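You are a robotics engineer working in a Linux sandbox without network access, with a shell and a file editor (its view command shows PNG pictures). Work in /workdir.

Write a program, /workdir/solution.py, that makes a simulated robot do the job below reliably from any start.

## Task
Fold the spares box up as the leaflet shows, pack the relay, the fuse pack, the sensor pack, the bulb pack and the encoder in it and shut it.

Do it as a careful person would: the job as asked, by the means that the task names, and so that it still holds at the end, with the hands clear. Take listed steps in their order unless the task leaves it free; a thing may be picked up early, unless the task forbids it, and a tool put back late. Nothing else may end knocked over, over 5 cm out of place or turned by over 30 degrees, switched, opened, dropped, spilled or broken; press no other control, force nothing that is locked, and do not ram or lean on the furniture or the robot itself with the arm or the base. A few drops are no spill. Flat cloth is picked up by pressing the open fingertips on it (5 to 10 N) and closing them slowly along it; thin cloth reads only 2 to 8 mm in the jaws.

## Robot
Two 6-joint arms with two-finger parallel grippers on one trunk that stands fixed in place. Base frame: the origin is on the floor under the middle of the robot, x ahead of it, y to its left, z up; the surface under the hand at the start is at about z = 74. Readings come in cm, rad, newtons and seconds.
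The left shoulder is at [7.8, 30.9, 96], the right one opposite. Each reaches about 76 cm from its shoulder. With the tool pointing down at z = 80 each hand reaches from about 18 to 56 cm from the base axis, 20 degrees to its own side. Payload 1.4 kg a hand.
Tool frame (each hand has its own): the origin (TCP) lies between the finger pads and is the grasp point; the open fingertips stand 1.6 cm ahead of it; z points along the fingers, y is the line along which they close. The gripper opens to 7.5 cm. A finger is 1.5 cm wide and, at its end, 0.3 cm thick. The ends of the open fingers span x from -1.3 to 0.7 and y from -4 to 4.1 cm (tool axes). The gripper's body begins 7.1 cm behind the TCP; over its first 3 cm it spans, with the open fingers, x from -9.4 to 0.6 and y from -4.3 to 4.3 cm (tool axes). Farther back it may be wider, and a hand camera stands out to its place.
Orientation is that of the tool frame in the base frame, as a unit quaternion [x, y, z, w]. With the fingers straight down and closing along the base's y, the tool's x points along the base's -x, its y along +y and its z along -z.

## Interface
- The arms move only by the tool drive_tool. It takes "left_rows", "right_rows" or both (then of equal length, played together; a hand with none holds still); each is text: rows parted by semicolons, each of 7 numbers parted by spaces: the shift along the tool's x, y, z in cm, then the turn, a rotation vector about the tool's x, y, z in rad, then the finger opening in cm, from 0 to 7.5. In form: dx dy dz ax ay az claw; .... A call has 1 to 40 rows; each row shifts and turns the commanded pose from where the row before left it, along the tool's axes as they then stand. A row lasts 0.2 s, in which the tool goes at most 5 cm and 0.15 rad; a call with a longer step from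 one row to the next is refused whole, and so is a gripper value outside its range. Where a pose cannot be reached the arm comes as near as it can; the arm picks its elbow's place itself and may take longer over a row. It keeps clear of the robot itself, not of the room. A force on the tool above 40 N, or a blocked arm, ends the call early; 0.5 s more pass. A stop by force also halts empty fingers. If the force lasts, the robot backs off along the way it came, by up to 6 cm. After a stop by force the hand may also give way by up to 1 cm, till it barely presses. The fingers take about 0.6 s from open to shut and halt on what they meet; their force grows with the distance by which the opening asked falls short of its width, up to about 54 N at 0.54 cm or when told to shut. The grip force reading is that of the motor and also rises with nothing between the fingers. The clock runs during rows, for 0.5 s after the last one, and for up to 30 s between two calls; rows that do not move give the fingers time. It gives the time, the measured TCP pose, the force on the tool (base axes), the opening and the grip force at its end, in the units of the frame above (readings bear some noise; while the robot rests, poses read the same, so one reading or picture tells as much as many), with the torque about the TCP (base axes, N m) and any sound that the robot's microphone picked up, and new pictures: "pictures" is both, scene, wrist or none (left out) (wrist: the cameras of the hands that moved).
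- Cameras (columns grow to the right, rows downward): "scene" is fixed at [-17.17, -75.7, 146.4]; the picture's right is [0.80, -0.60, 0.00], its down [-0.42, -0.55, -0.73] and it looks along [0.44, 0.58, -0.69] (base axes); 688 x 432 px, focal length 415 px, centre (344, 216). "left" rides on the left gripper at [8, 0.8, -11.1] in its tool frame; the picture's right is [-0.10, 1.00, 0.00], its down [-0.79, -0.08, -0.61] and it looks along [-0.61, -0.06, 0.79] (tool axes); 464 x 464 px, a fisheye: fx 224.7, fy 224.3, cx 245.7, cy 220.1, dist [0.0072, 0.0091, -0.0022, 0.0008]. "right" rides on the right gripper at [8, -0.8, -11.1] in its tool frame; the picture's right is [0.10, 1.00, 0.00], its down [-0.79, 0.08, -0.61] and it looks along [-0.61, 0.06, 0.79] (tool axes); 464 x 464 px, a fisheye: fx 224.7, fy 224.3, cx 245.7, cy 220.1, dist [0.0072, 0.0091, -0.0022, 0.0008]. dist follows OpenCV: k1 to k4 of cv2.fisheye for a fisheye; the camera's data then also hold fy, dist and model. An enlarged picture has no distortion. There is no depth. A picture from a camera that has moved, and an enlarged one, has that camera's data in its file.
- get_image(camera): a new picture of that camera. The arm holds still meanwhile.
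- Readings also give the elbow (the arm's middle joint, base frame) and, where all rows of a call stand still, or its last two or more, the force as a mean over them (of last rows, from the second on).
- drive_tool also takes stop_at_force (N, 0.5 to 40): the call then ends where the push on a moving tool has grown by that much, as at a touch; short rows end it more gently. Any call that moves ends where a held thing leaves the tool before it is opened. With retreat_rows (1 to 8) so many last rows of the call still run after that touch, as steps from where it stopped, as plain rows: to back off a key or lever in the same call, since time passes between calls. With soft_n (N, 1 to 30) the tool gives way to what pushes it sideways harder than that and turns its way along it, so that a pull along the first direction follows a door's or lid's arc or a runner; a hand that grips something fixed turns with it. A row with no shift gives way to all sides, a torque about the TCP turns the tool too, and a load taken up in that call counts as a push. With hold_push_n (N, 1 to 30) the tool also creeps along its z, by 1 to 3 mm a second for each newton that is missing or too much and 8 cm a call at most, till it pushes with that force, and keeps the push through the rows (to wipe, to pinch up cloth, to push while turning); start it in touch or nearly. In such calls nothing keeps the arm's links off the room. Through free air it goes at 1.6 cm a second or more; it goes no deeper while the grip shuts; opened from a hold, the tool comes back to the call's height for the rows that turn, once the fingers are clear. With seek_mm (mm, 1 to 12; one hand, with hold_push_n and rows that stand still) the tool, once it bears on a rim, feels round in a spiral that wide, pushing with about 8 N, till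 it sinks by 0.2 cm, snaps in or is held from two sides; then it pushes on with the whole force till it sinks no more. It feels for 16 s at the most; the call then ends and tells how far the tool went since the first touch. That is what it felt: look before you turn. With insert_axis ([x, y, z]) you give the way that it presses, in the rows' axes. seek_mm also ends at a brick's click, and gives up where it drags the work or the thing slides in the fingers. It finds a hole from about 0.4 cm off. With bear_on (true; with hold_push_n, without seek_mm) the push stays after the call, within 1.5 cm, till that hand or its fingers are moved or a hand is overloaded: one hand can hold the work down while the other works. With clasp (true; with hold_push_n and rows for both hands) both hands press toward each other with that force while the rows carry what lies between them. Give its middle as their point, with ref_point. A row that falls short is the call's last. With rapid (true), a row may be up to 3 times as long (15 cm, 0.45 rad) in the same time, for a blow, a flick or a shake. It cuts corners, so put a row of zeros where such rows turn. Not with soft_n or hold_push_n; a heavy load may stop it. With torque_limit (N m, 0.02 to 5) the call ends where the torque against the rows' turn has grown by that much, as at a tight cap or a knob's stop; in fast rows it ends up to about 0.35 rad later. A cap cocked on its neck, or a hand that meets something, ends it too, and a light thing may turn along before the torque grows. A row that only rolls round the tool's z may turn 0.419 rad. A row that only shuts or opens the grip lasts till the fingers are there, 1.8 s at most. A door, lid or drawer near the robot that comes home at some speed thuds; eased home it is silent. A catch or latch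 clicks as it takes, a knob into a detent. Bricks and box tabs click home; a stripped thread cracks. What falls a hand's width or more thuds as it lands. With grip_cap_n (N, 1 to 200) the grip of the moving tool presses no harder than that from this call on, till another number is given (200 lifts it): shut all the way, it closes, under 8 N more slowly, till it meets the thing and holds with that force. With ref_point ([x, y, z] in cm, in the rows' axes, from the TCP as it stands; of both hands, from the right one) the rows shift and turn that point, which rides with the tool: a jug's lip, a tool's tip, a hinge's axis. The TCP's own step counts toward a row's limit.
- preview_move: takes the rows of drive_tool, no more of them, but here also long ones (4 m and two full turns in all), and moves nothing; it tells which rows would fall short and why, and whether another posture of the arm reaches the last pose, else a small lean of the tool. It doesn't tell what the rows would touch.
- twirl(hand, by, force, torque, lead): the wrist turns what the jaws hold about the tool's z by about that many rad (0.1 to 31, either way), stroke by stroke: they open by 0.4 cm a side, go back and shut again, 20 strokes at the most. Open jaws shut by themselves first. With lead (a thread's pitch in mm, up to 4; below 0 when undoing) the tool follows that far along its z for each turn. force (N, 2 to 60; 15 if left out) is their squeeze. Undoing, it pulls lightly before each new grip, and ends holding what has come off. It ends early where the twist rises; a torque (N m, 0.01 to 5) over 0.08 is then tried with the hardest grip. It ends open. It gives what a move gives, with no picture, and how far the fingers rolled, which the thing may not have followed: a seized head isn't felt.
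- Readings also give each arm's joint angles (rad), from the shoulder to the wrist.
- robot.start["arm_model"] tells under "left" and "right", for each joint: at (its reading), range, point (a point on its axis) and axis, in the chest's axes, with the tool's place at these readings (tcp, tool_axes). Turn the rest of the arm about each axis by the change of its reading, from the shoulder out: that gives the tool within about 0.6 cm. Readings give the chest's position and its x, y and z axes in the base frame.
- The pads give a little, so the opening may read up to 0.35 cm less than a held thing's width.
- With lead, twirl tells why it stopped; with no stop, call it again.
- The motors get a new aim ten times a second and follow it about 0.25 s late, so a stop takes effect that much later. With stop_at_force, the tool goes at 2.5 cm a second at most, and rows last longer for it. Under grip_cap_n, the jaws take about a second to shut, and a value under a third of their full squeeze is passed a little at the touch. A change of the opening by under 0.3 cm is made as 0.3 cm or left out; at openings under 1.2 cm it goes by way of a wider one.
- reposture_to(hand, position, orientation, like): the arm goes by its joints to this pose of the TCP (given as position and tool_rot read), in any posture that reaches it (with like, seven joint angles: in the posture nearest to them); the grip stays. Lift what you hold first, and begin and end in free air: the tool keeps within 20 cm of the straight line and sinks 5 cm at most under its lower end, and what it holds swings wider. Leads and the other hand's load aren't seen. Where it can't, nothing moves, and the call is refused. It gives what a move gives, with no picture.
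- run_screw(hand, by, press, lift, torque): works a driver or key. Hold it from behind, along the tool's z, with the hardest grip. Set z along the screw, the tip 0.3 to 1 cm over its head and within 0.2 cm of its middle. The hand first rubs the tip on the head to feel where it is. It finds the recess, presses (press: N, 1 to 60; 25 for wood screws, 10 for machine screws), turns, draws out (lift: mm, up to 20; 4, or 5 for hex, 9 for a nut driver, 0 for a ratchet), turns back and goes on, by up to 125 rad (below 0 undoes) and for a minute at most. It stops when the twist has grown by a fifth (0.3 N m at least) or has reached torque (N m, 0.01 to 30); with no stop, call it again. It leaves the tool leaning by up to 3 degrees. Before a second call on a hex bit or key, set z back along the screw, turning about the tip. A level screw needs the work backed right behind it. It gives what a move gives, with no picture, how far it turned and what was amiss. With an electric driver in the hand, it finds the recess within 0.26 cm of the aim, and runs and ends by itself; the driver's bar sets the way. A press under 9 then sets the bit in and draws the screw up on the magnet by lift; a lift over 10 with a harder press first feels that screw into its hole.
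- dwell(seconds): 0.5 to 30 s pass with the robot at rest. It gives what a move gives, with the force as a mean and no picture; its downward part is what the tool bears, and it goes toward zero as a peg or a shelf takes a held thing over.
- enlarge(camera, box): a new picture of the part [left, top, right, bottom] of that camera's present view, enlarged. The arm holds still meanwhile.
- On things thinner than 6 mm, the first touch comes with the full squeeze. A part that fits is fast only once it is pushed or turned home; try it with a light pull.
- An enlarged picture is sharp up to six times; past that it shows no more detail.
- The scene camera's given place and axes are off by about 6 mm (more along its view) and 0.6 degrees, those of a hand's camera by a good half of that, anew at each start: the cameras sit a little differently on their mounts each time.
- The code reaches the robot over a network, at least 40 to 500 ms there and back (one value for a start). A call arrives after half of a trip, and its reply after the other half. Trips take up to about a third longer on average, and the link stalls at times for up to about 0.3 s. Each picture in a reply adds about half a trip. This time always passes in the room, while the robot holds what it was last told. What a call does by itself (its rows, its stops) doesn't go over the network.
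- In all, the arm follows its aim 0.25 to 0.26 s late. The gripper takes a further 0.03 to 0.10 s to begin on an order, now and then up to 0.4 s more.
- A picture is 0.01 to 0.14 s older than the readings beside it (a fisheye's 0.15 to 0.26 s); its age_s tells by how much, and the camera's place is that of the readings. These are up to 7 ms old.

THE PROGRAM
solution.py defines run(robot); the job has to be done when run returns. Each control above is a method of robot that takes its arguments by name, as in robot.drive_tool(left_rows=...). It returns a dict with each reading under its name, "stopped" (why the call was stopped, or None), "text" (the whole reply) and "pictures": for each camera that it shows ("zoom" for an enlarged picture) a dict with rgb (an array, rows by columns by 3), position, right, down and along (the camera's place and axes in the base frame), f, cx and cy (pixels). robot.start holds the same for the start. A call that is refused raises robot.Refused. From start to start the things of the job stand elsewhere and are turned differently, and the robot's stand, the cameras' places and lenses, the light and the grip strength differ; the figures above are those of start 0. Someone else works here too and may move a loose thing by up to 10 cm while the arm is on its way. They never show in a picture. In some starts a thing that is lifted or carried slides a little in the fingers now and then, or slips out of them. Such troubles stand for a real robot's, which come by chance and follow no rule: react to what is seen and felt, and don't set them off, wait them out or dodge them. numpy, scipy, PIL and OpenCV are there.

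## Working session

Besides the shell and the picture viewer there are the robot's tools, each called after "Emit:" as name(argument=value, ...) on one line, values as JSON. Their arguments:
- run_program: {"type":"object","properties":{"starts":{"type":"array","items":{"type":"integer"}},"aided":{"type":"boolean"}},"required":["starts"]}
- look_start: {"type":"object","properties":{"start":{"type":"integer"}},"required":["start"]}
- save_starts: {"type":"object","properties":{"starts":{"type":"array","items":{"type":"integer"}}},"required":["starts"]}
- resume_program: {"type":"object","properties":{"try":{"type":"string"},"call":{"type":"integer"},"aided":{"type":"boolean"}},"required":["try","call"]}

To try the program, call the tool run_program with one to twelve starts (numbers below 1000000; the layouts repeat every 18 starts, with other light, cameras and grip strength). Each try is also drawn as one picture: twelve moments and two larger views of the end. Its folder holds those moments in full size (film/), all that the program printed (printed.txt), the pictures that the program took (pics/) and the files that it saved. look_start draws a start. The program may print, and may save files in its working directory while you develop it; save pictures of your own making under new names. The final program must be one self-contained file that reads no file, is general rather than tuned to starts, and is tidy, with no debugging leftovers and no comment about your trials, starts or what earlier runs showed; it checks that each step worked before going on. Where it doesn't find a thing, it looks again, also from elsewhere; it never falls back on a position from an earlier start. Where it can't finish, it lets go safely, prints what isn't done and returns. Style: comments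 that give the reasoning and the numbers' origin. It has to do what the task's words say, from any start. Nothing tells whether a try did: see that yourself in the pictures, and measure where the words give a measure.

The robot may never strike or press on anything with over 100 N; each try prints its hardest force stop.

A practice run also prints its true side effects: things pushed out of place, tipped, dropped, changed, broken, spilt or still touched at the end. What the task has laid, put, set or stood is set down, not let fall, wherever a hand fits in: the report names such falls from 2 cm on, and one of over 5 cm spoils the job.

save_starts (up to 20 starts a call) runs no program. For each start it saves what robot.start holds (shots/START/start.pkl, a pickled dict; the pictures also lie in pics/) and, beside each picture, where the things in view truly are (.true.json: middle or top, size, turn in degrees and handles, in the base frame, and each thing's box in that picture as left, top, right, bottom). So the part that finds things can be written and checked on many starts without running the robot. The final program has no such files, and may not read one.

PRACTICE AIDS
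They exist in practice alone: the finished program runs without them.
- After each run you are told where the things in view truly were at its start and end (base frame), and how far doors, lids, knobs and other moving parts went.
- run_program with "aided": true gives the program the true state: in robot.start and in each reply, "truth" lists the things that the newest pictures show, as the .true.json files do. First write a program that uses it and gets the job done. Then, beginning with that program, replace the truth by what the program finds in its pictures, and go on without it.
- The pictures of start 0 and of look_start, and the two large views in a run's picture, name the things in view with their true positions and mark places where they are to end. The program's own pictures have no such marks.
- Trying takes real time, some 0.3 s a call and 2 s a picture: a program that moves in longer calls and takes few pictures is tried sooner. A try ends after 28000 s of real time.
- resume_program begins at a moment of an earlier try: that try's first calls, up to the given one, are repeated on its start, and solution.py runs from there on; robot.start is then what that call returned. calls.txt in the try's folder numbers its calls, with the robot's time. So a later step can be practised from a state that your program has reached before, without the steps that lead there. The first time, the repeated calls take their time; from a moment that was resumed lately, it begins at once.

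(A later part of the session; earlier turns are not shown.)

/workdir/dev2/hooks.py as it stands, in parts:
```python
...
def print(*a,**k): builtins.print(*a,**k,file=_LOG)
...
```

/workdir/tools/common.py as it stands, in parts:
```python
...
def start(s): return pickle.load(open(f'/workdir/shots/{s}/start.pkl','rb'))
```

View /workdir/pics/a.png

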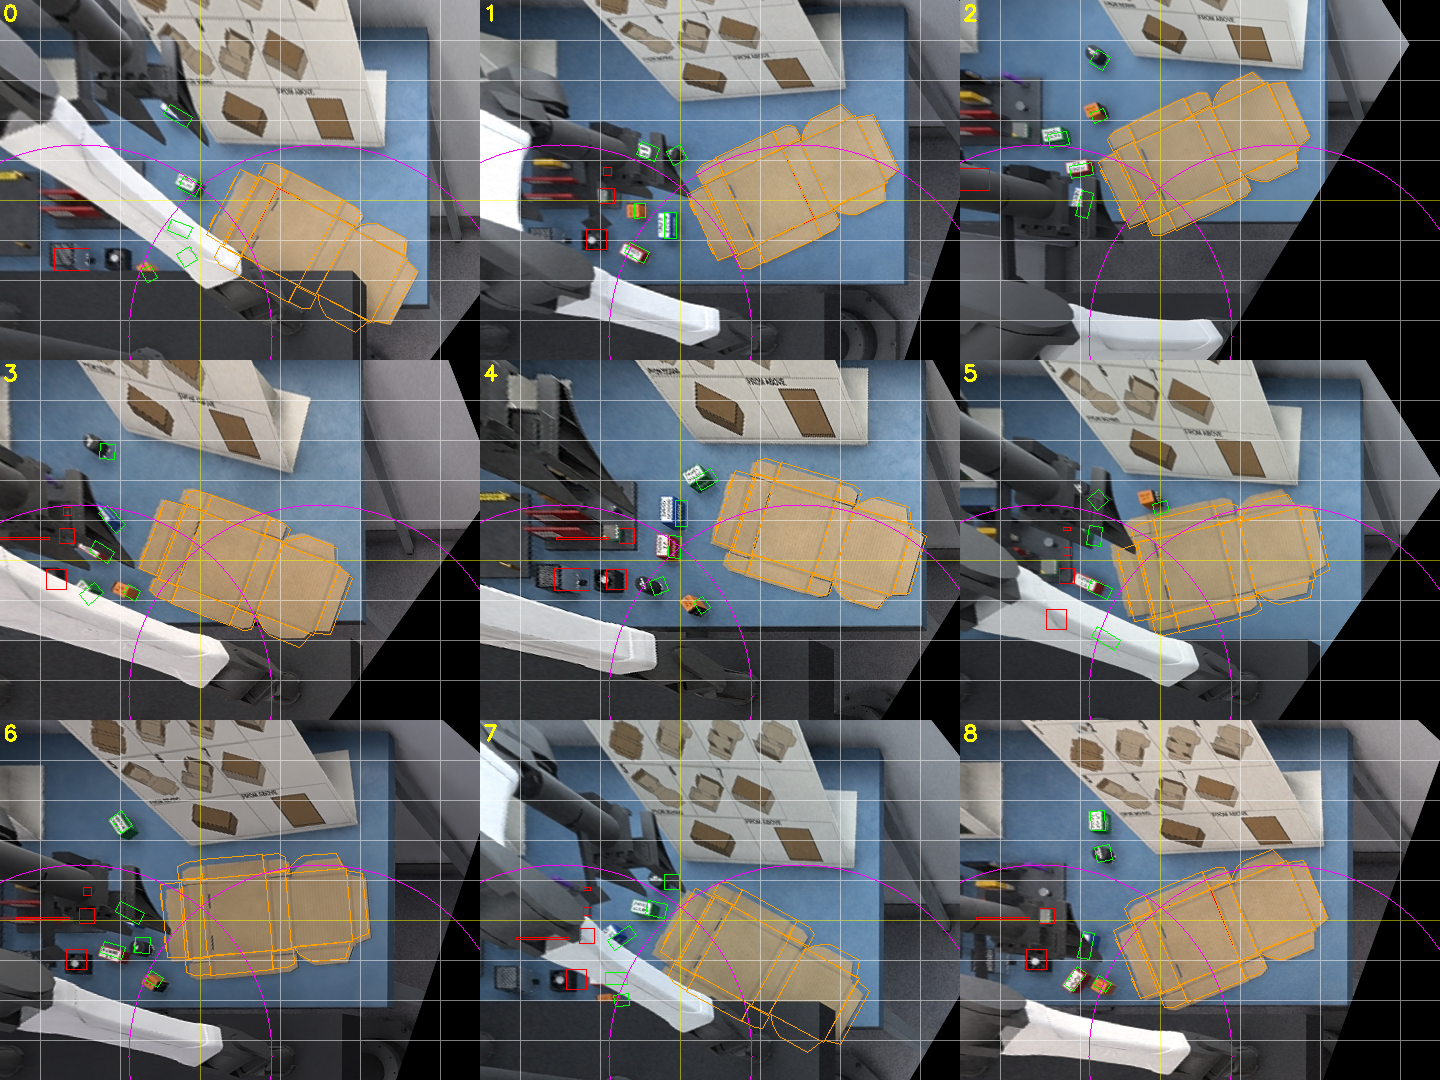

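View /workdir/pics/b.png

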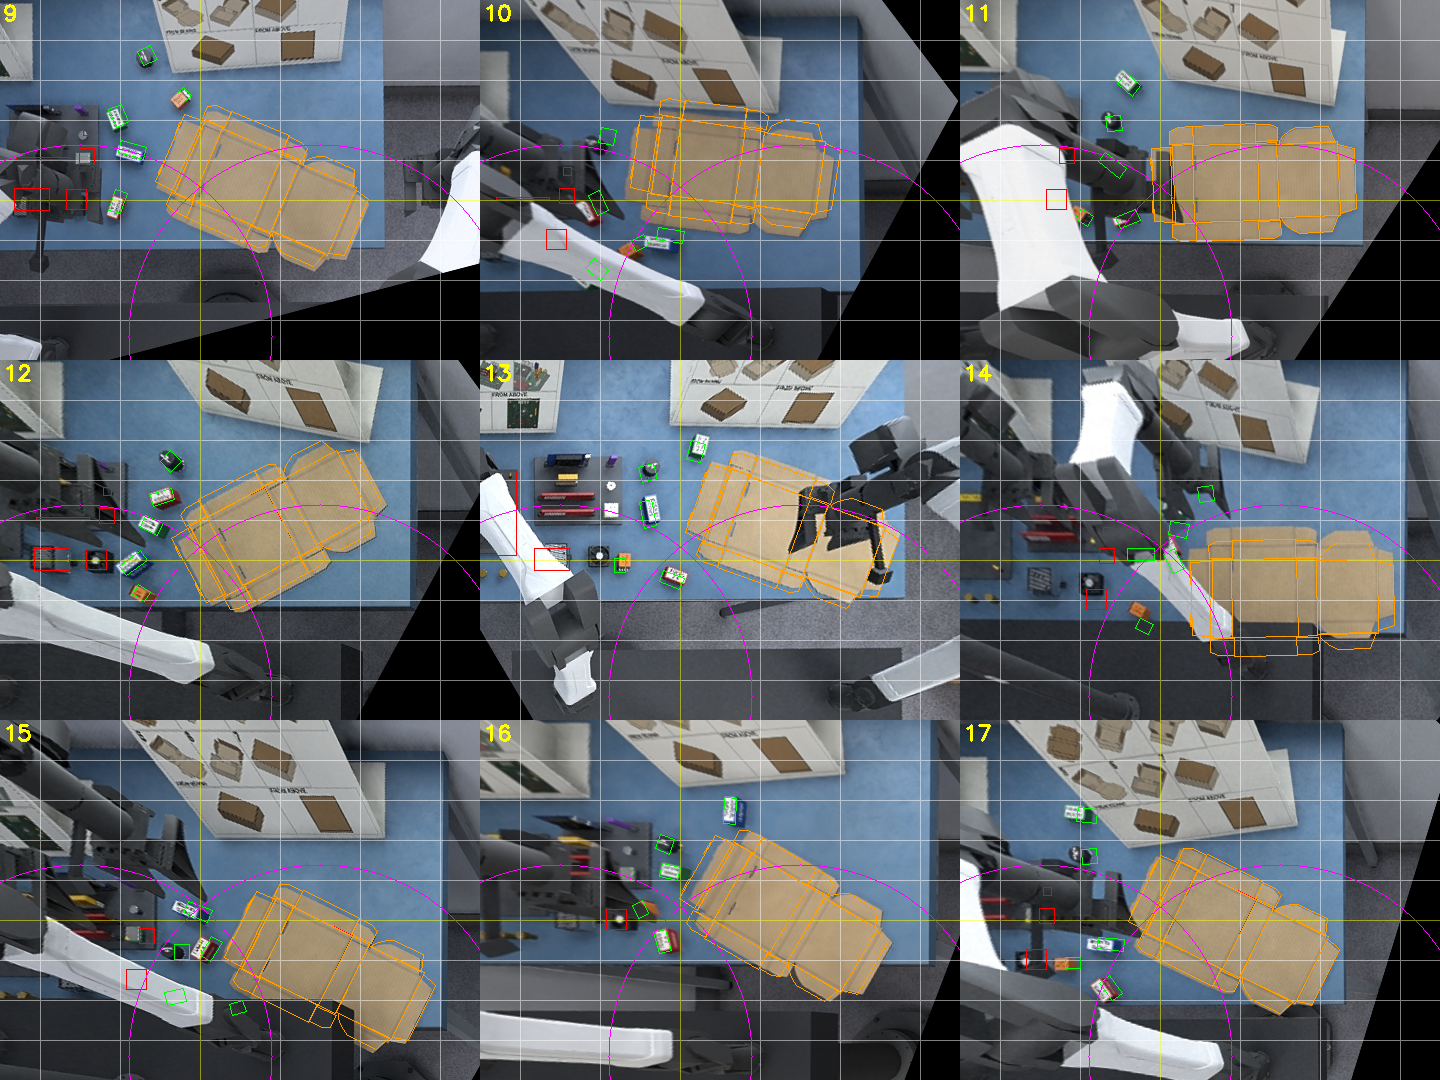

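```bash
cd /workdir; sed -n 160,172p runs/045_start0/calls.txt | cut -c1-400; grep -h "STOP" runs/045_start*/log.txt | cut -c1-260 | head -40; cat runs/045_start0/printed.txt | head
```

```text
160 410.8 s drive_tool
161 411.8 s drive_tool
162 417.2 s reposture_to
163 422.7 s drive_tool
164 428.4 s drive_tool
165 430.9 s drive_tool
166 432.3 s drive_tool
167 433.3 s drive_tool
168 438.7 s drive_tool
169 443.6 s drive_tool
170 447.9 s drive_tool
   [77] STOP stopped in row 18 (right hand): the held thing left the tool; the commanded pose is now the measured one ([0.2, 0.4, -0.1], [-5.6, -2.3, 30.4]) [-0.2, -0.2, 0.9] [0.6, 0.3, 2.7]
   [106] STOP stopped in row 1 (right hand): the force on the tool passed its limit at 40 N (the readings are from after the stop); the commanded pose is now the measured one ([0.0, 0.5, -0.3], [0.8, 0.6, 29.7]) [0.6, 0.2, 0.7] [3.5, 0.8, 1.0]
   [130] STOP stopped in row 19 (right hand): the held thing left the tool; the commanded pose is now the measured one ([-0.2, -0.1, -0.8], [3.2, -1.0, 29.8]) [0.4, -0.1, -0.3] [0.2, -0.2, 2.7]
   [168] STOP stopped in row 20 (left hand): the arm was blocked (hand on something outside); the commanded pose is now the measured one ([1.9, -1.3, 1.5], [-3.5, 0.2, 0.6]) [-5.2, 8.3, 1.9] [0.1, -0.9, 0.4]
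   [169] STOP stopped in row 18 (left hand): the arm was blocked (hand on something outside); the commanded pose is now the measured one ([-5.2, 8.3, 1.9], [0.1, -0.9, 0.4]) [-2.8, 5.2, 2.1] [0.2, 0.1, -0.2]
   [170] STOP stopped in row 15 (left hand): the arm was blocked (hand on something outside); the commanded pose is now the measured one ([-2.8, 5.2, 2.1], [0.2, 0.1, -0.2]) [-0.9, 0.5, 0.6] [-0.4, 0.1, 0.1]
   [99] STOP stopped in row 15 (right hand): the arm was blocked; the commanded pose is now the measured one ([0.4, 0.5, 0.3], [3.9, 0.8, 29.0]) [-0.3, -0.2, 0.7] [-0.9, -0.1, 2.9]
   [119] STOP stopped in row 21 (right hand): the held thing left the tool; the commanded pose is now the measured one ([0.3, -0.2, -0.4], [3.4, 2.0, 29.0]) [0.9, -0.2, -0.1] [2.1, -0.4, 3.6]
   [129] STOP stopped in row 21 (right hand): the held thing left the tool; the commanded pose is now the measured one ([-0.1, -0.1, -0.1], [2.1, 0.3, 29.6]) [0.2, -1.0, -0.1] [1.6, -0.8, 4.5]
   [149] STOP stopped in row 22 (left hand): the arm was blocked; the commanded pose is now the measured one ([0.6, -0.4, 2.4], [1.5, 0.3, 0.9]) [-3.1, 7.6, 2.5] [1.4, -0.4, -0.3]
   [150] STOP stopped in row 19 (left hand): the arm was blocked; the commanded pose is now the measured one ([-3.1, 7.6, 2.5], [1.4, -0.4, -0.3]) [-1.6, 4.7, 1.8] [0.1, -0.4, 0.2]
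   [151] STOP stopped in row 15 (left hand): the arm was blocked; the commanded pose is now the measured one ([-1.6, 4.7, 1.8], [0.1, -0.4, 0.2]) [-0.4, 1.5, 2.0] [0.0, 0.2, 0.5]
   [109] STOP stopped in row 16 (right hand): the arm was blocked (hand on something outside); the commanded pose is now the measured one ([0.6, 0.4, 0.5], [4.8, 0.2, 29.0]) [-0.3, 0.0, 0.1] [-3.8, -1.9, 6.4]
   [132] STOP stopped in row 28 (right hand): the arm was blocked; the commanded pose is now the measured one ([0.2, 0.6, 0.9], [2.1, 0.1, 28.8]) [-0.4, -0.1, -0.1] [-1.0, 0.4, 4.4]
   [150] STOP stopped in row 22 (right hand): the arm was blocked; the commanded pose is now the measured one ([0.8, -0.4, -0.1], [-0.2, 0.1, 26.5]) [-0.6, -0.2, -0.7] [-1.9, -0.2, 4.0]
   [211] STOP stopped in row 17 (left hand): the arm was blocked; the commanded pose is now the measured one ([-7.9, 5.4, 2.5], [0.5, -1.2, 2.9]) [-1.6, 1.1, 3.1] [0.1, 0.4, -0.3]
   [46] STOP stopped in row 15 (right hand): the held thing left the tool; the commanded pose is now the measured one ([-0.5, -1.2, -2.0], [3.9, 1.4, 26.2]) [-0.2, 0.1, 0.7] [1.8, 0.2, 1.7]
   [89] STOP stopped in row 18 (left hand): the arm was blocked (hand on something outside); the commanded pose is now the measured one ([-0.7, 1.8, 0.6], [-5.8, 0.3, 0.3]) [-0.9, 3.0, 1.8] [0.4, -0.4, 1.2]
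   [90] STOP stopped in row 15 (left hand): the arm was blocked (hand on something outside); the commanded pose is now the measured one ([-0.9, 3.0, 1.8], [0.4, -0.4, 1.2]) [1.1, -1.1, 1.4] [1.4, -0.5, -0.4]
   [122] STOP stopped in row 25 (left hand): the arm was blocked; the commanded pose is now the measured one ([2.1, -3.5, -0.1], [0.9, -1.3, 1.2]) [-8.9, 13.8, 5.3] [0.1, -1.6, 0.5]
   [123] STOP stopped in row 20 (left hand): the arm was blocked; the commanded pose is now the measured one ([-8.9, 13.8, 5.3], [0.1, -1.6, 0.5]) [-7.2, 9.5, 3.8] [-1.9, 0.1, -0.1]
   [124] STOP stopped in row 18 (left hand): the arm was blocked; the commanded pose is now the measured one ([-7.2, 9.5, 3.8], [-1.9, 0.1, -0.1]) [-5.2, 9.4, 2.1] [-0.4, 0.3, 0.0]
   [95] STOP stopped in row 15 (right hand): the arm was blocked (hand on something outside); the commanded pose is now the measured one ([0.4, 0.3, 0.3], [4.1, 0.0, 26.3]) [-0.7, -0.3, 0.2] [-2.8, 0.7, 3.6]
   [108] STOP stopped in row 13 (right hand): the arm was blocked (hand on something outside); the commanded pose is now the measured one ([0.1, 0.5, -0.1], [1.2, -1.7, 29.4]) [0.2, -0.7, 0.0] [-1.4, 0.2, 4.0]
   [119] STOP stopped in row 29 (right hand): the arm was blocked (hand on something outside); the commanded pose is now the measured one ([-1.1, 0.6, 0.9], [-1.7, 0.3, 27.5]) [0.3, -0.2, -0.4] [-3.0, -1.4, 5.2]
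   [130] STOP stopped in row 23 (right hand): the held thing left the tool; the commanded pose is now the measured one ([0.8, 0.1, -0.5], [-0.4, 0.1, 24.5]) [-0.1, 0.3, 0.5] [1.1, -0.2, 3.0]
   [139] STOP stopped in row 22 (right hand): the arm was blocked (hand on something outside); the commanded pose is now the measured one ([-0.4, 1.1, 0.8], [-1.0, 0.1, 28.0]) [-0.1, 0.8, 1.0] [-1.0, 0.0, 4.3]
   [170] STOP stopped in row 20 (left hand): the arm was blocked (hand on something outside); the commanded pose is now the measured one ([2.5, -4.9, -0.1], [-5.5, 1.6, 1.2]) [-4.8, 6.9, 1.3] [0.2, 0.2, 0.4]
   [171] STOP stopped in row 16 (left hand): the arm was blocked (hand on something outside); the commanded pose is now the measured one ([-4.8, 6.9, 1.3], [0.2, 0.2, 0.4]) [-4.3, 7.2, 3.0] [-0.3, -1.1, 0.6]
   [207] STOP stopped in row 20 (left hand): the arm was blocked (hand on something outside); the commanded pose is now the measured one ([-5.0, 9.4, 1.1], [-0.3, -0.4, 0.5]) [-5.9, 10.9, 1.7] [-1.3, -1.4, 0.1]
   [208] STOP stopped in row 17 (left hand): the arm was blocked (hand on something outside); the commanded pose is now the measured one ([-5.9, 10.9, 1.7], [-1.3, -1.4, 0.1]) [-1.1, 5.7, 2.3] [-0.2, 0.5, 0.0]
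   [278] STOP stopped in row 20 (left hand): the arm was blocked (hand on something outside); the commanded pose is now the measured one ([-8.5, 9.7, 0.1], [0.8, -1.3, 2.3]) [-11.6, 11.2, 3.0] [0.2, 0.3, -0.3]
   [120] STOP stopped in row 15 (right hand): the arm was blocked; the commanded pose is now the measured one ([0.0, 0.7, -0.2], [0.1, 0.7, 26.2]) [-0.2, -0.1, -0.5] [0.3, 0.6, 2.2]
   [45] STOP stopped in row 15 (right hand): the held thing left the tool; the commanded pose is now the measured one ([1.1, 0.2, -2.1], [-1.4, 1.0, 28.1]) [0.4, -0.1, 0.2] [-0.6, 0.6, 0.6]
   [144] STOP stopped in row 18 (left hand): the arm was blocked (hand on something outside); the commanded pose is now the measured one ([-0.8, -0.8, 2.1], [-9.2, -0.9, -0.4]) [-0.2, -0.7, 1.6] [2.4, -0.2, 0.3]
   [281] STOP stopped in row 4 (left hand): the force on the tool passed its limit at 40 N (the readings are from after the stop); the commanded pose is now the measured one ([5.1, 2.5, 1.4], [1.4, -0.1, 19.1]) [1.6, -0.1, 0.1] [-0.1, -1.3, 0.7]
   [297] STOP stopped in row 3 (right hand): the force on the tool passed its limit at 40 N (the readings are from after the stop) (hand on the other arm); the commanded pose is now th ([-5.4, 1.0, 4.9], [1.6, 1.1, 18.4]) [0.8, 0.7, 0.0] [0.2, 1.1, 1.4]
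```

```bash
cd /workdir; tail -12 runs/045_start6/calls.txt | cut -c1-300; tail -3 runs/045_start9/calls.txt | cut -c1-300; ls runs/045_start6/film; grep -n "lifted\|Lift" runs/045_start9/log.txt runs/037_start17/log.txt | cut -c1-250; python3 -c "
import pickle;s=pickle.load(open('shots/0/start.pkl','rb'));print(s['text']);print(s['arm_model']['left'])"
```

```text
126 292.5 s drive_tool
127 293.3 s drive_tool
128 294.1 s drive_tool
129 296.8 s drive_tool
130 297.8 s drive_tool
131 299.1 s drive_tool
132 302.3 s drive_tool
133 306.4 s dwell
134 308.8 s drive_tool
135 311.0 s drive_tool
136 311.7 s drive_tool
137 313.7 s drive_tool
299 719.2 s drive_tool
300 723.6 s drive_tool
301 724.4 s drive_tool
00_0s.png
01_24s.png
02_43s.png
03_64s.png
04_80s.png
05_101s.png
06_127s.png
07_156s.png
08_194s.png
09_237s.png
10_281s.png
11_314s.png
runs/045_start9/log.txt:69:Lift front left cost 0.0 holder [0.   1.   0.15] 0.6
runs/045_start9/log.txt:72:     lifted: in [-3.32  0.77  7.37] out [4.03 0.89 5.81] tilt -12.0 op 7.51 g0 F [ 1  0 -2]  T[242 614s]  (37.7, -1.1, 74.1, 156.0, 0) Rfe=84 Rbe=81 Lbe=85 Rside=78 Lside=86
runs/045_start9/log.txt:74:Lift front left cost 0.0 holder [0.   1.   0.15] 0.6
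runs/045_start9/log.txt:77:     lifted: in [-3.85  0.94  7.09] out [3.51 0.9  5.58] tilt -11.6 op 7.51 g0 F [-3  2 -2]  T[254 640s]  (37.7, -1.1, 74.1, 156.0, 0) Rfe=84 front=1 top=-1 Rbe=81 Rside=78 Lbe=85 Lside=86 Lfe=82
runs/045_start9/log.txt:79:CK 258 lifted 651s
runs/037_start17/log.txt:46:Lift front left cost 0.0 holder [0.   1.   0.15] 0.4
runs/037_start17/log.txt:49:     lifted: in [-0.9   0.06  7.86] out [ 6.54 -0.06  6.9 ] tilt -7.3 op 7.51 g3 F [2 7 0]  T[255 624s]  (42.3, -1.1, 74.1, 161.0, 0) inner=13 top=14 front=33 Rfe=91 Lbe=88 Rbe=100 Lside=77 Rside=73
runs/037_start17/log.txt:51:Lift front left cost 0.0 holder [3.   3.   0.15] 0.5
runs/037_start17/log.txt:54:     lifted: in [-2.52  0.23  7.69] out [4.84 0.23 6.39] tilt -10.0 op 7.47 g1 F [ 0  4 -2]  T[269 652s]  (42.3, -1.1, 74.1, 161.0, 0) inner=7 top=8 Rbe=100 front=51 Rfe=91 Rside=73 Lfe=88 Lbe=88
runs/037_start17/log.txt:56:CK 273 lifted 662s
time_s: 0.0
left_position: [28.1, 43.28, 100.2]
left_tool_rot: [-0.001, 1.0, 0.005, -0.003]
left_force: [-0.1, -0.3, -0.1]
left_wrist_torque: [0.05, -0.01, 0.01]
left_opening: 7.5
left_gripper_force: 0.0
left_joint angles: [-0.459, 0.096, 0.0, 1.639, 1.408, 1.583, -0.456]
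left_elbow: [10.09, 31.99, 122.29]
right_position: [35.52, -17.06, 95.17]
right_tool_rot: [0.0, 1.0, 0.005, -0.001]
right_force: [0.8, -0.5, 0.7]
right_wrist_torque: [-0.01, 0.05, 0.01]
right_opening: 7.5
right_gripper_force: 0.0
right_joint angles: [0.361, 0.353, 0.0, 1.522, 1.267, 1.562, 0.361]
right_elbow: [16.4, -26.1, 120.79]
chest position: [0.0, -0.01, 96.0]
chest axes: [[1.0, -0.0004, 0.0], [0.0004, 1.0, 0.0], [0.0, 0.0, 1.0]]
{'at': [-0.45902, 0.09617, 0.0, 1.63904, 1.40831, 1.58284, -0.45623], 'range': [[-2.58309, 3.01942], [-1.53589, 2.05949], [0.0, 0.0], [0.03491, 3.05433], [-1.53589, 1.53589], [0.03491, 3.10669], [-2.05949, 2.05949]], 'point': [[6.0, 30.0, -4.09], [7.79, 30.88, 0.0], [7.79, 30.88, 0.0], [10.07, 32.01, 26.28], [32.61, 43.15, 28.19], [36.14, 44.9, 20.78], [32.57, 43.18, 17.26]], 'axis': [[0.0, 0.0, -1.0], [-0.4431, 0.8965, 0.0], [0.0, 0.0, 0.0], [-0.4431, 0.8965, 0.0], [-0.4431, 0.8965, 0.0], [0.8965, 0.4431, -0.002], [0.0071, -0.01, 0.9999]], 'slides': [False, False, False, False, False, False, False], 'tcp': [28.08, 43.3, 4.19], 'tool_axes': [[-1.0, -0.0029, 0.0071], [-0.0028, 0.9999, 0.01], [-0.0071, 0.01, -0.9999]]}
```

```bash
cd /workdir; wc -l src/* dev2/*; cat build.sh; cat src/a_geom.py src/b_arm.py src/c_box.py
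```

```text
  107 src/a_geom.py
  112 src/b_arm.py
  106 src/c_box.py
  199 src/d_see.py
   47 src/e_room.py
  183 src/f_hands.py
   60 src/g_survey.py
  246 src/h_ways.py
  427 src/i_plan.py
   96 dev2/hooks.py
    9 dev2/x1.py
   37 dev2/x2.py
   11 dev2/x3.py
   25 dev2/x4.py
   39 dev2/x5.py
 1704 total
#!/bin/bash
cd /workdir; cat src/*.py "$@" > solution.py; python3 -c "import ast;ast.parse(open('solution.py').read())"
import itertools

import cv2
import numpy as np
from scipy import ndimage
from scipy.optimize import least_squares
from scipy.spatial import cKDTree
from scipy.spatial.distance import cdist
from scipy.spatial.transform import Rotation

# ---------------------------------------------------------------------------------------------------- geometry
# Lengths are in cm and angles in degrees, except joint angles (rad). Poses are 4 x 4 matrices, or stacks of them.
X, Y, Z = np.eye(3)
TABLE = 74.0
HANDS = ("left", "right")
OTHER = {"left": "right", "right": "left"}


class Failed(Exception):
    """A step that can't be done, with what is amiss."""


def norm(v):
    return np.linalg.norm(v, axis=-1)


def unit(v):
    return np.asarray(v, float) / norm(v)[..., None]


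def cos(deg):
    return np.cos(np.radians(deg))


def sin(deg):
    return np.sin(np.radians(deg))


def atan(y, x):
    return np.degrees(np.arctan2(y, x))


def turn(axis, deg):
    k = np.cross(np.eye(3), unit(axis)[..., None, :])
    deg = np.asarray(deg, float)[..., None, None]
    return np.eye(3) + sin(deg) * k + (1 - cos(deg)) * (k @ k)


def spin(rotvec):
    return Rotation.from_rotvec(rotvec).as_matrix()


def rotvec(R):
    return Rotation.from_matrix(R).as_rotvec()


def pose(R=np.eye(3), p=np.zeros(3)):
    T = np.zeros(np.broadcast_shapes(np.shape(R)[:-2], np.shape(p)[:-1]) + (4, 4))
    T[..., :3, :3], T[..., :3, 3], T[..., 3, 3] = R, p, 1
    return T


def rotate(R, v):
    return (R[..., :3, :3] @ np.asarray(v, float)[..., None])[..., 0]


def apply(T, p):
    return rotate(T, p) + T[..., :3, 3]


def inv(T):
    R = np.swapaxes(T[..., :3, :3], -1, -2)
    return pose(R, -rotate(R, T[..., :3, 3]))


def placed(R, at, point):
    """The pose with rotation R that puts its own `point` at `at`."""
    return pose(R, np.asarray(at, float) - rotate(R, point))


def about(point, axis, deg):
    return placed(turn(axis, deg), point, point)


def blend(A, B, t):
    t = np.asarray(t, float)[..., None]
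    return pose(A[:3, :3] @ spin(t * rotvec(A[:3, :3].T @ B[:3, :3])), A[:3, 3] + t * (B[:3, 3] - A[:3, 3]))


def frame(z, x):
    """The rotation with this z axis whose x axis is as near to `x` as can be."""
    z = unit(z)
    x = unit(x - z * (x * z).sum(-1, keepdims=True))
    return np.stack([x, np.cross(z, x), z + 0 * x], -1)


def raised(T, height):
    return pose(p=height * Z) @ T


def heading(T):
    return atan(T[..., 1, 0], T[..., 0, 0])


def wrapped(deg):
    return (deg + 180) % 360 - 180


# ---------------------------------------------------------------------------------------------------- the arms
TIP = np.array([0.0, 0.0, 1.6])        # middle of the fingertips' ends, in the tool frame
OPEN = 7.5
# Balls (x, y, z, radius; tool frame) that wrap a finger, with y counted from its pad, and the rest of the hand.
FINGER = np.array([[-.3, .15, .9, .6], [-.7, .5, -.9, 1.1], [-.7, 1, -3.4, 1.3], [-3.2, 1, -3.6, 1.3],
                   [-.8, 1.2, -6, 1.5], [-4.2, 1.2, -5.8, 1.5], [-8, 1.2, -5.6, 1.5]])
PALM = np.array([[-2, 2, -8.6, 2.7], [-2, -2, -8.6, 2.7], [-6.8, 2, -8.6, 2.7], [-6.8, -2, -8.6, 2.7],
                 [-4.4, 0, -13, 3.2], [-4.4, 0, -17, 3.4], [8.3, 1.2, -11.4, 1.9], [8.3, -1.2, -11.4, 1.9], [3.5, 0, -12.3, 1]])
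TIPS = 4                               # the first four balls are the fingers' ends, which are meant to touch things


class Arm:
    """Kinematics of one arm, both as its motors read and, after calibration, as it truly stands."""
    # Upper arm, forearm, wrist link, shoulder offset, the forearm's built-in bend and the TCP as seen from the
    # wrist's cross: all as they follow from the joint axes in robot.start["arm_model"].
    UPPER, FORE, LINK, OFFSET, BEND = 26.4, 25.22, 7.4, 2.0, 0.2403
    TCP = np.array([4.4, 0.0, 16.63])
    # N m per rad of each joint's servo: a push F needs the aim to lie J'F / stiffness beyond the contact.
    STIFFNESS = np.array([80.0, 80, 80, 10, 10, 10])
    # Calibration: joint offsets, sag per cm of the hand's lever, shift and turn of the arm's foot and of the camera.
    # The spreads are what the robot's description allows (2 to 6 degrees at the hand, 3 mm at the camera).
    SPREAD = np.array([.04] * 6 + [0, 3e-4, 3e-4, 1.5e-3, 1e-3, 0] + [.3, .3, .5] + [.005] * 3 + [.35] * 3 + [.007] * 3) + 1e-9

    def __init__(self, start, hand):
        model = start["arm_model"][hand]
        s = -1.0 if hand == "left" else 1.0
        self.sign, self.zero = np.array([s, 1, 1, 1, -s, s]), np.array([0, 0, 0, 0, np.pi / 2, 0])
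        self.foot = np.array([*model["point"][0][:2], model["point"][1][2] + start["chest position"][2]])
        ends = np.array([self.joints(np.array(model["range"])[:, i]) for i in (0, 1)])
        self.low, self.high = ends.min(0), ends.max(0)
        self.mount = inv(self.read_pose(self.joints(start[hand + "_joint angles"]))) @ camera_pose(start["pictures"][hand])
        self.cal = np.zeros(24)

    def joints(self, reading):
        """The six real joints of a reading, whose third entry is always 0."""
        return (np.delete(np.asarray(reading, float), 2) - self.zero) * self.sign

    def chain(self, q):
        """The tool's pose, and a point and the axis of each joint."""
        q = np.moveaxis(np.asarray(q, float), -1, 0)[..., None]
        out, side = np.cos(q[0]) * X + np.sin(q[0]) * Y, np.cos(q[0]) * Y - np.sin(q[0]) * X
        way = lambda a: np.sin(a) * out + np.cos(a) * Z
        shoulder = self.foot + self.OFFSET * out
        elbow = shoulder + self.UPPER * way(q[1])
        wrist = elbow + self.FORE * way(q[1] + q[2] - self.BEND)
        d, e = way(q[1] + q[2] + q[3]), way(q[1] + q[2] + q[3] + np.pi / 2)
        cross = wrist + self.LINK * d
        z, y = np.cos(q[4]) * d + np.sin(q[4]) * side, np.cos(q[4]) * side - np.sin(q[4]) * d
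        R = np.stack([np.cos(q[5]) * e + np.sin(q[5]) * y, np.cos(q[5]) * y - np.sin(q[5]) * e, z], -1)
        return (pose(R, cross + R @ self.TCP), np.stack([self.foot + 0 * z, shoulder, elbow, wrist, cross, cross], -2),
                np.stack([Z + 0 * z, side, side, side, -e, z], -2))

    def read_pose(self, q):
        return self.chain(q)[0]

    def levers(self, q, point):
        """How far a point of the tool moves per rad of each joint."""
        T, points, axes = self.chain(q)
        return np.cross(axes, apply(T, point)[..., None, :] - points)

    def error(self, q):
        return self.cal[:6] + self.cal[6:12] * self.levers(q, PALM[4, :3])[..., 2]

    def shift(self):
        return placed(spin(self.cal[15:18]), self.foot + self.cal[12:15], self.foot)

    def true_pose(self, q):
        return self.shift() @ self.read_pose(q + self.error(q))

    def camera(self, q):
        return self.true_pose(q) @ self.mount @ pose(spin(self.cal[21:]), self.cal[18:21])

    def solve(self, T):
        """The readings at which the tool truly stands at T (elbow up); out of reach, the elbow bends backward."""
        T = inv(self.shift()) @ T
        x, z = T[..., :3, 0], T[..., :3, 2]
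        w = apply(T, -self.TCP) - self.foot
        yaw = np.arctan2(w[..., 1:2], w[..., :1])
        out, side = np.cos(yaw) * X + np.sin(yaw) * Y, np.cos(yaw) * Y - np.sin(yaw) * X
        dot = lambda a, b: (a * b).sum(-1, keepdims=True)
        swing, pitch = np.arcsin(np.clip(dot(z, side), -1, 1)), np.arctan2(dot(z, out), z[..., 2:]) % (2 * np.pi)
        d, e = np.sin(pitch) * out + np.cos(pitch) * Z, np.cos(pitch) * out - np.sin(pitch) * Z
        roll = np.arctan2(dot(x, np.cos(swing) * side - np.sin(swing) * d), dot(x, e))
        k = w - self.LINK * d - self.OFFSET * out
        c = (dot(k, k) - self.UPPER ** 2 - self.FORE ** 2) / (2 * self.UPPER * self.FORE)
        bend = np.where(c < 1, np.arccos(np.clip(c, -1, 1)), 1 - c)
        lift = np.arctan2(dot(k, out), k[..., 2:]) - np.arctan2(self.FORE * np.sin(bend), self.UPPER + self.FORE * np.cos(bend))
        q = np.concatenate([yaw, lift, bend + self.BEND, pitch - lift - bend - self.BEND, swing, roll], -1)
        return q - self.error(q)

    def room(self, q):
        """Degrees left to the nearest joint stop; an elbow within 15 degrees of straight counts as at its stop."""
        return np.degrees(np.minimum(np.minimum(q - self.low, self.high - q).min(-1), q[..., 2] - self.BEND - .26))

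    def give(self, q, force, point):
        """What to add to the aim so that this point of the tool pushes with this force."""
        return (self.levers(q, point) * np.asarray(force)[..., None, :]).sum(-1) / 100 / self.STIFFNESS

    def balls(self, q, opening):
        """Centres and radii of balls that wrap the hand and the arm."""
        T, p, axes = self.chain(q + self.error(q))
        hand = np.vstack([np.stack([FINGER, FINGER * [1, -1, 1, 1]], 1).reshape(-1, 4), PALM])
        apart = np.r_[np.tile([.5, -.5], len(FINGER)), np.zeros(len(PALM))][:, None] * Y
        local = hand[:, :3] + np.asarray(opening, float)[..., None, None] * apart
        shoulder, elbow, wrist, cross = (p[..., i, :] for i in range(1, 5))
        # The motor of the fifth joint stands out 6 cm along that joint's axis.
        arm = [cross + 6.3 * axes[..., 4, :], .4 * cross + .6 * wrist + 3.5 * axes[..., 4, :]]
        arm += [wrist + t * (elbow - wrist) for t in (0, .25, .5, .75, 1)] + [elbow + t * (shoulder - elbow) for t in (.3, .6, .9)]
        centres = np.concatenate([apply(T[..., None, :, :], local), np.stack(arm, -2)], -2)
        return apply(self.shift(), centres), np.r_[hand[:, 3], 3.7, 3.2, 4, 4, 4, 4, 5, 4, 4, 4]


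# ---------------------------------------------------------------------------------------------------- the box
# The blank, measured on pictures of it, in the box's own frame: x toward its right side, y toward the lid, z up from
# the middle of the card. Each panel: parent, a point on its crease, the crease's axis, and its outline when flat.
CARD = 0.3


def _mirrored(half):
    return half + [(-x, y) for x, y in half[::-1]]


PANELS = {
    "base": (None, (0, 0), X, _mirrored([(9.65, -8.16), (9.65, 8.16)])),
    "front": ("base", (0, -8.16), -X, _mirrored([(9.8, -12.95), (9.8, -8.16)])),
    "top": ("front", (0, -12.95), -X, _mirrored([(9.4, -13.63), (9.4, -12.95)])),
    "inner": ("top", (0, -13.63), -X, _mirrored([(9.1, -18.3), (9.4, -13.63)])),
    "back": ("base", (0, 8.16), X, _mirrored([(9.65, 8.16), (9.65, 13.0)])),
    "lid": ("back", (0, 13.0), X, _mirrored([(9.25, 13.0), (9.25, 28.32)])),
    "flap": ("lid", (0, 28.32), X, _mirrored([(8.7, 28.32), (7.55, 32.3)])),
}
for _n, _s in (("right", 1), ("left", -1)):
    for _name, _parent, _point, _axis, _outline in (
            ("side", "base", (9.65, 0), -_s * Y, [(9.65, -7.82), (14.48, -7.82), (14.48, 7.82), (9.65, 7.82)]),
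            ("front ear", _n + " side", (0, -7.82), -X,
             [(10, -13.75), (13.3, -13.75), (14.27, -11.75), (14.27, -7.82), (10, -7.82)]),
            ("back ear", _n + " side", (0, 7.82), X, [(10, 7.82), (14.27, 7.82), (14.27, 11.4), (13.3, 13.35), (10, 13.35)]),
            ("wing", "lid", (9.17, 0), -_s * Y,
             [(9.17, 13.65), (10, 13.85), (11.2, 14.8), (12.4, 16.4), (13.2, 18), (13.2, 26.15), (9.17, 27.7)]),
            ("tab", "inner", (0, -18.3), -X, [(3.8, -18.6), (6.85, -18.6), (7.05, -18.3), (3.6, -18.3)])):
        PANELS[_n + " " + _name] = (_parent, (_s * _point[0], _point[1]), _axis, [(_s * x, y) for x, y in _outline][::_s])
NAMES = list(PANELS)
PARENT = [NAMES.index(p[0] or "base") for p in PANELS.values()]
PIVOT = np.array([(*p[1], 0) for p in PANELS.values()], float)
AXIS = np.array([p[2] for p in PANELS.values()])
OUTLINE = [np.array(p[3], np.float32) for p in PANELS.values()]
CARRIES = np.eye(len(NAMES), dtype=bool)            # [a, b]: panel b swings with the crease of panel a
for _k in range(len(NAMES) - 1, 0, -1):
    CARRIES[PARENT[_k]] |= CARRIES[_k]


def _inside(k, points):
    """How deep flat points lie inside the (convex) outline of panel k."""
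    a = OUTLINE[k]
    along = unit(np.roll(a, -1, 0) - a)
    inward = np.c_[-along[:, 1], along[:, 0]]
    return (points[..., :2] @ inward.T - (a * inward).sum(1)).min(-1)


def _samples():
    """Points 0.6 cm apart round each panel (panel, place, outward normal, is it a cut edge), and some on its face."""
    rim, face = [], []
    for k, corners in enumerate(OUTLINE):
        for a, b in zip(corners, np.roll(corners, -1, 0)):
            count, normal = max(1, int(norm(b - a) / .6)), unit([b[1] - a[1], a[0] - b[0]])
            for p in a + (np.arange(count)[:, None] + .5) / count * (b - a):
                joined = any(_inside(j, p + .05 * normal) > 0 for j in range(len(NAMES)) if k == PARENT[j] or j == PARENT[k])
                rim.append((k, *p, 0, *normal, 0, not joined))
        grid = np.stack(np.meshgrid(np.arange(-14.4, 15, 1.6), np.arange(-18, 33, 1.6)), -1).reshape(-1, 2)
        face += [(k, *p, 0) for p in np.vstack([grid[_inside(k, grid) > 0], corners])]
    rim, face = np.array(rim), np.array(face)
    return rim[:, 0].astype(int), rim[:, 1:4], rim[:, 4:7], rim[:, 7] > 0, face[:, 0].astype(int), face[:, 1:]


RIM_PANEL, RIM, RIM_NORMAL, RIM_CUT, FACE_PANEL, FACE = _samples()


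class Box:
    """Where the box's base lies, and the angle of each crease (0 flat, 90 as in the finished box)."""

    def __init__(self, base, angles=None):
        self.base, self.angles = base, np.zeros(len(NAMES)) if angles is None else np.array(angles, float)

    def __getitem__(self, name):
        return self.angles[NAMES.index(name)]

    def bent(self, angles):
        return Box(self.base, [angles.get(n, a) for n, a in zip(NAMES, self.angles)])

    def moved(self, dx, dy, deg):
        return Box(pose(p=(dx, dy, 0)) @ about(self.base[:3, 3], Z, deg) @ self.base, self.angles)

    def panels(self):
        """For each panel, the pose that takes its flat outline to where it is now."""
        T = about(PIVOT, AXIS, self.angles)
        T[0] = self.base
        for k in range(1, len(NAMES)):
            T[k] = T[PARENT[k]] @ T[k]
        return T

    def point(self, name, flat):
        return apply(self.panels()[NAMES.index(name)], flat)

    def cloud(self, without=()):
        keep = ~np.isin(FACE_PANEL, [NAMES.index(n) for n in without])
        return apply(self.panels()[FACE_PANEL[keep]], FACE[keep])

    def hit(self, eye, rays, margin=0.0):
        """[panel, ray]: the distance at which the ray from `eye` meets the panel; infinite if it misses."""
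        far = np.full((len(NAMES), len(rays)), np.inf)
        for k, T in enumerate(self.panels()):
            o, d = apply(inv(T), eye), rays @ T[:3, :3]
            t = -o[2] / np.where(abs(d[:, 2]) < 1e-6, 1e-6, d[:, 2])
            met = (t > 0) & (_inside(k, o + t[:, None] * d) > -margin)
            far[k, met] = t[met]
        return far
```

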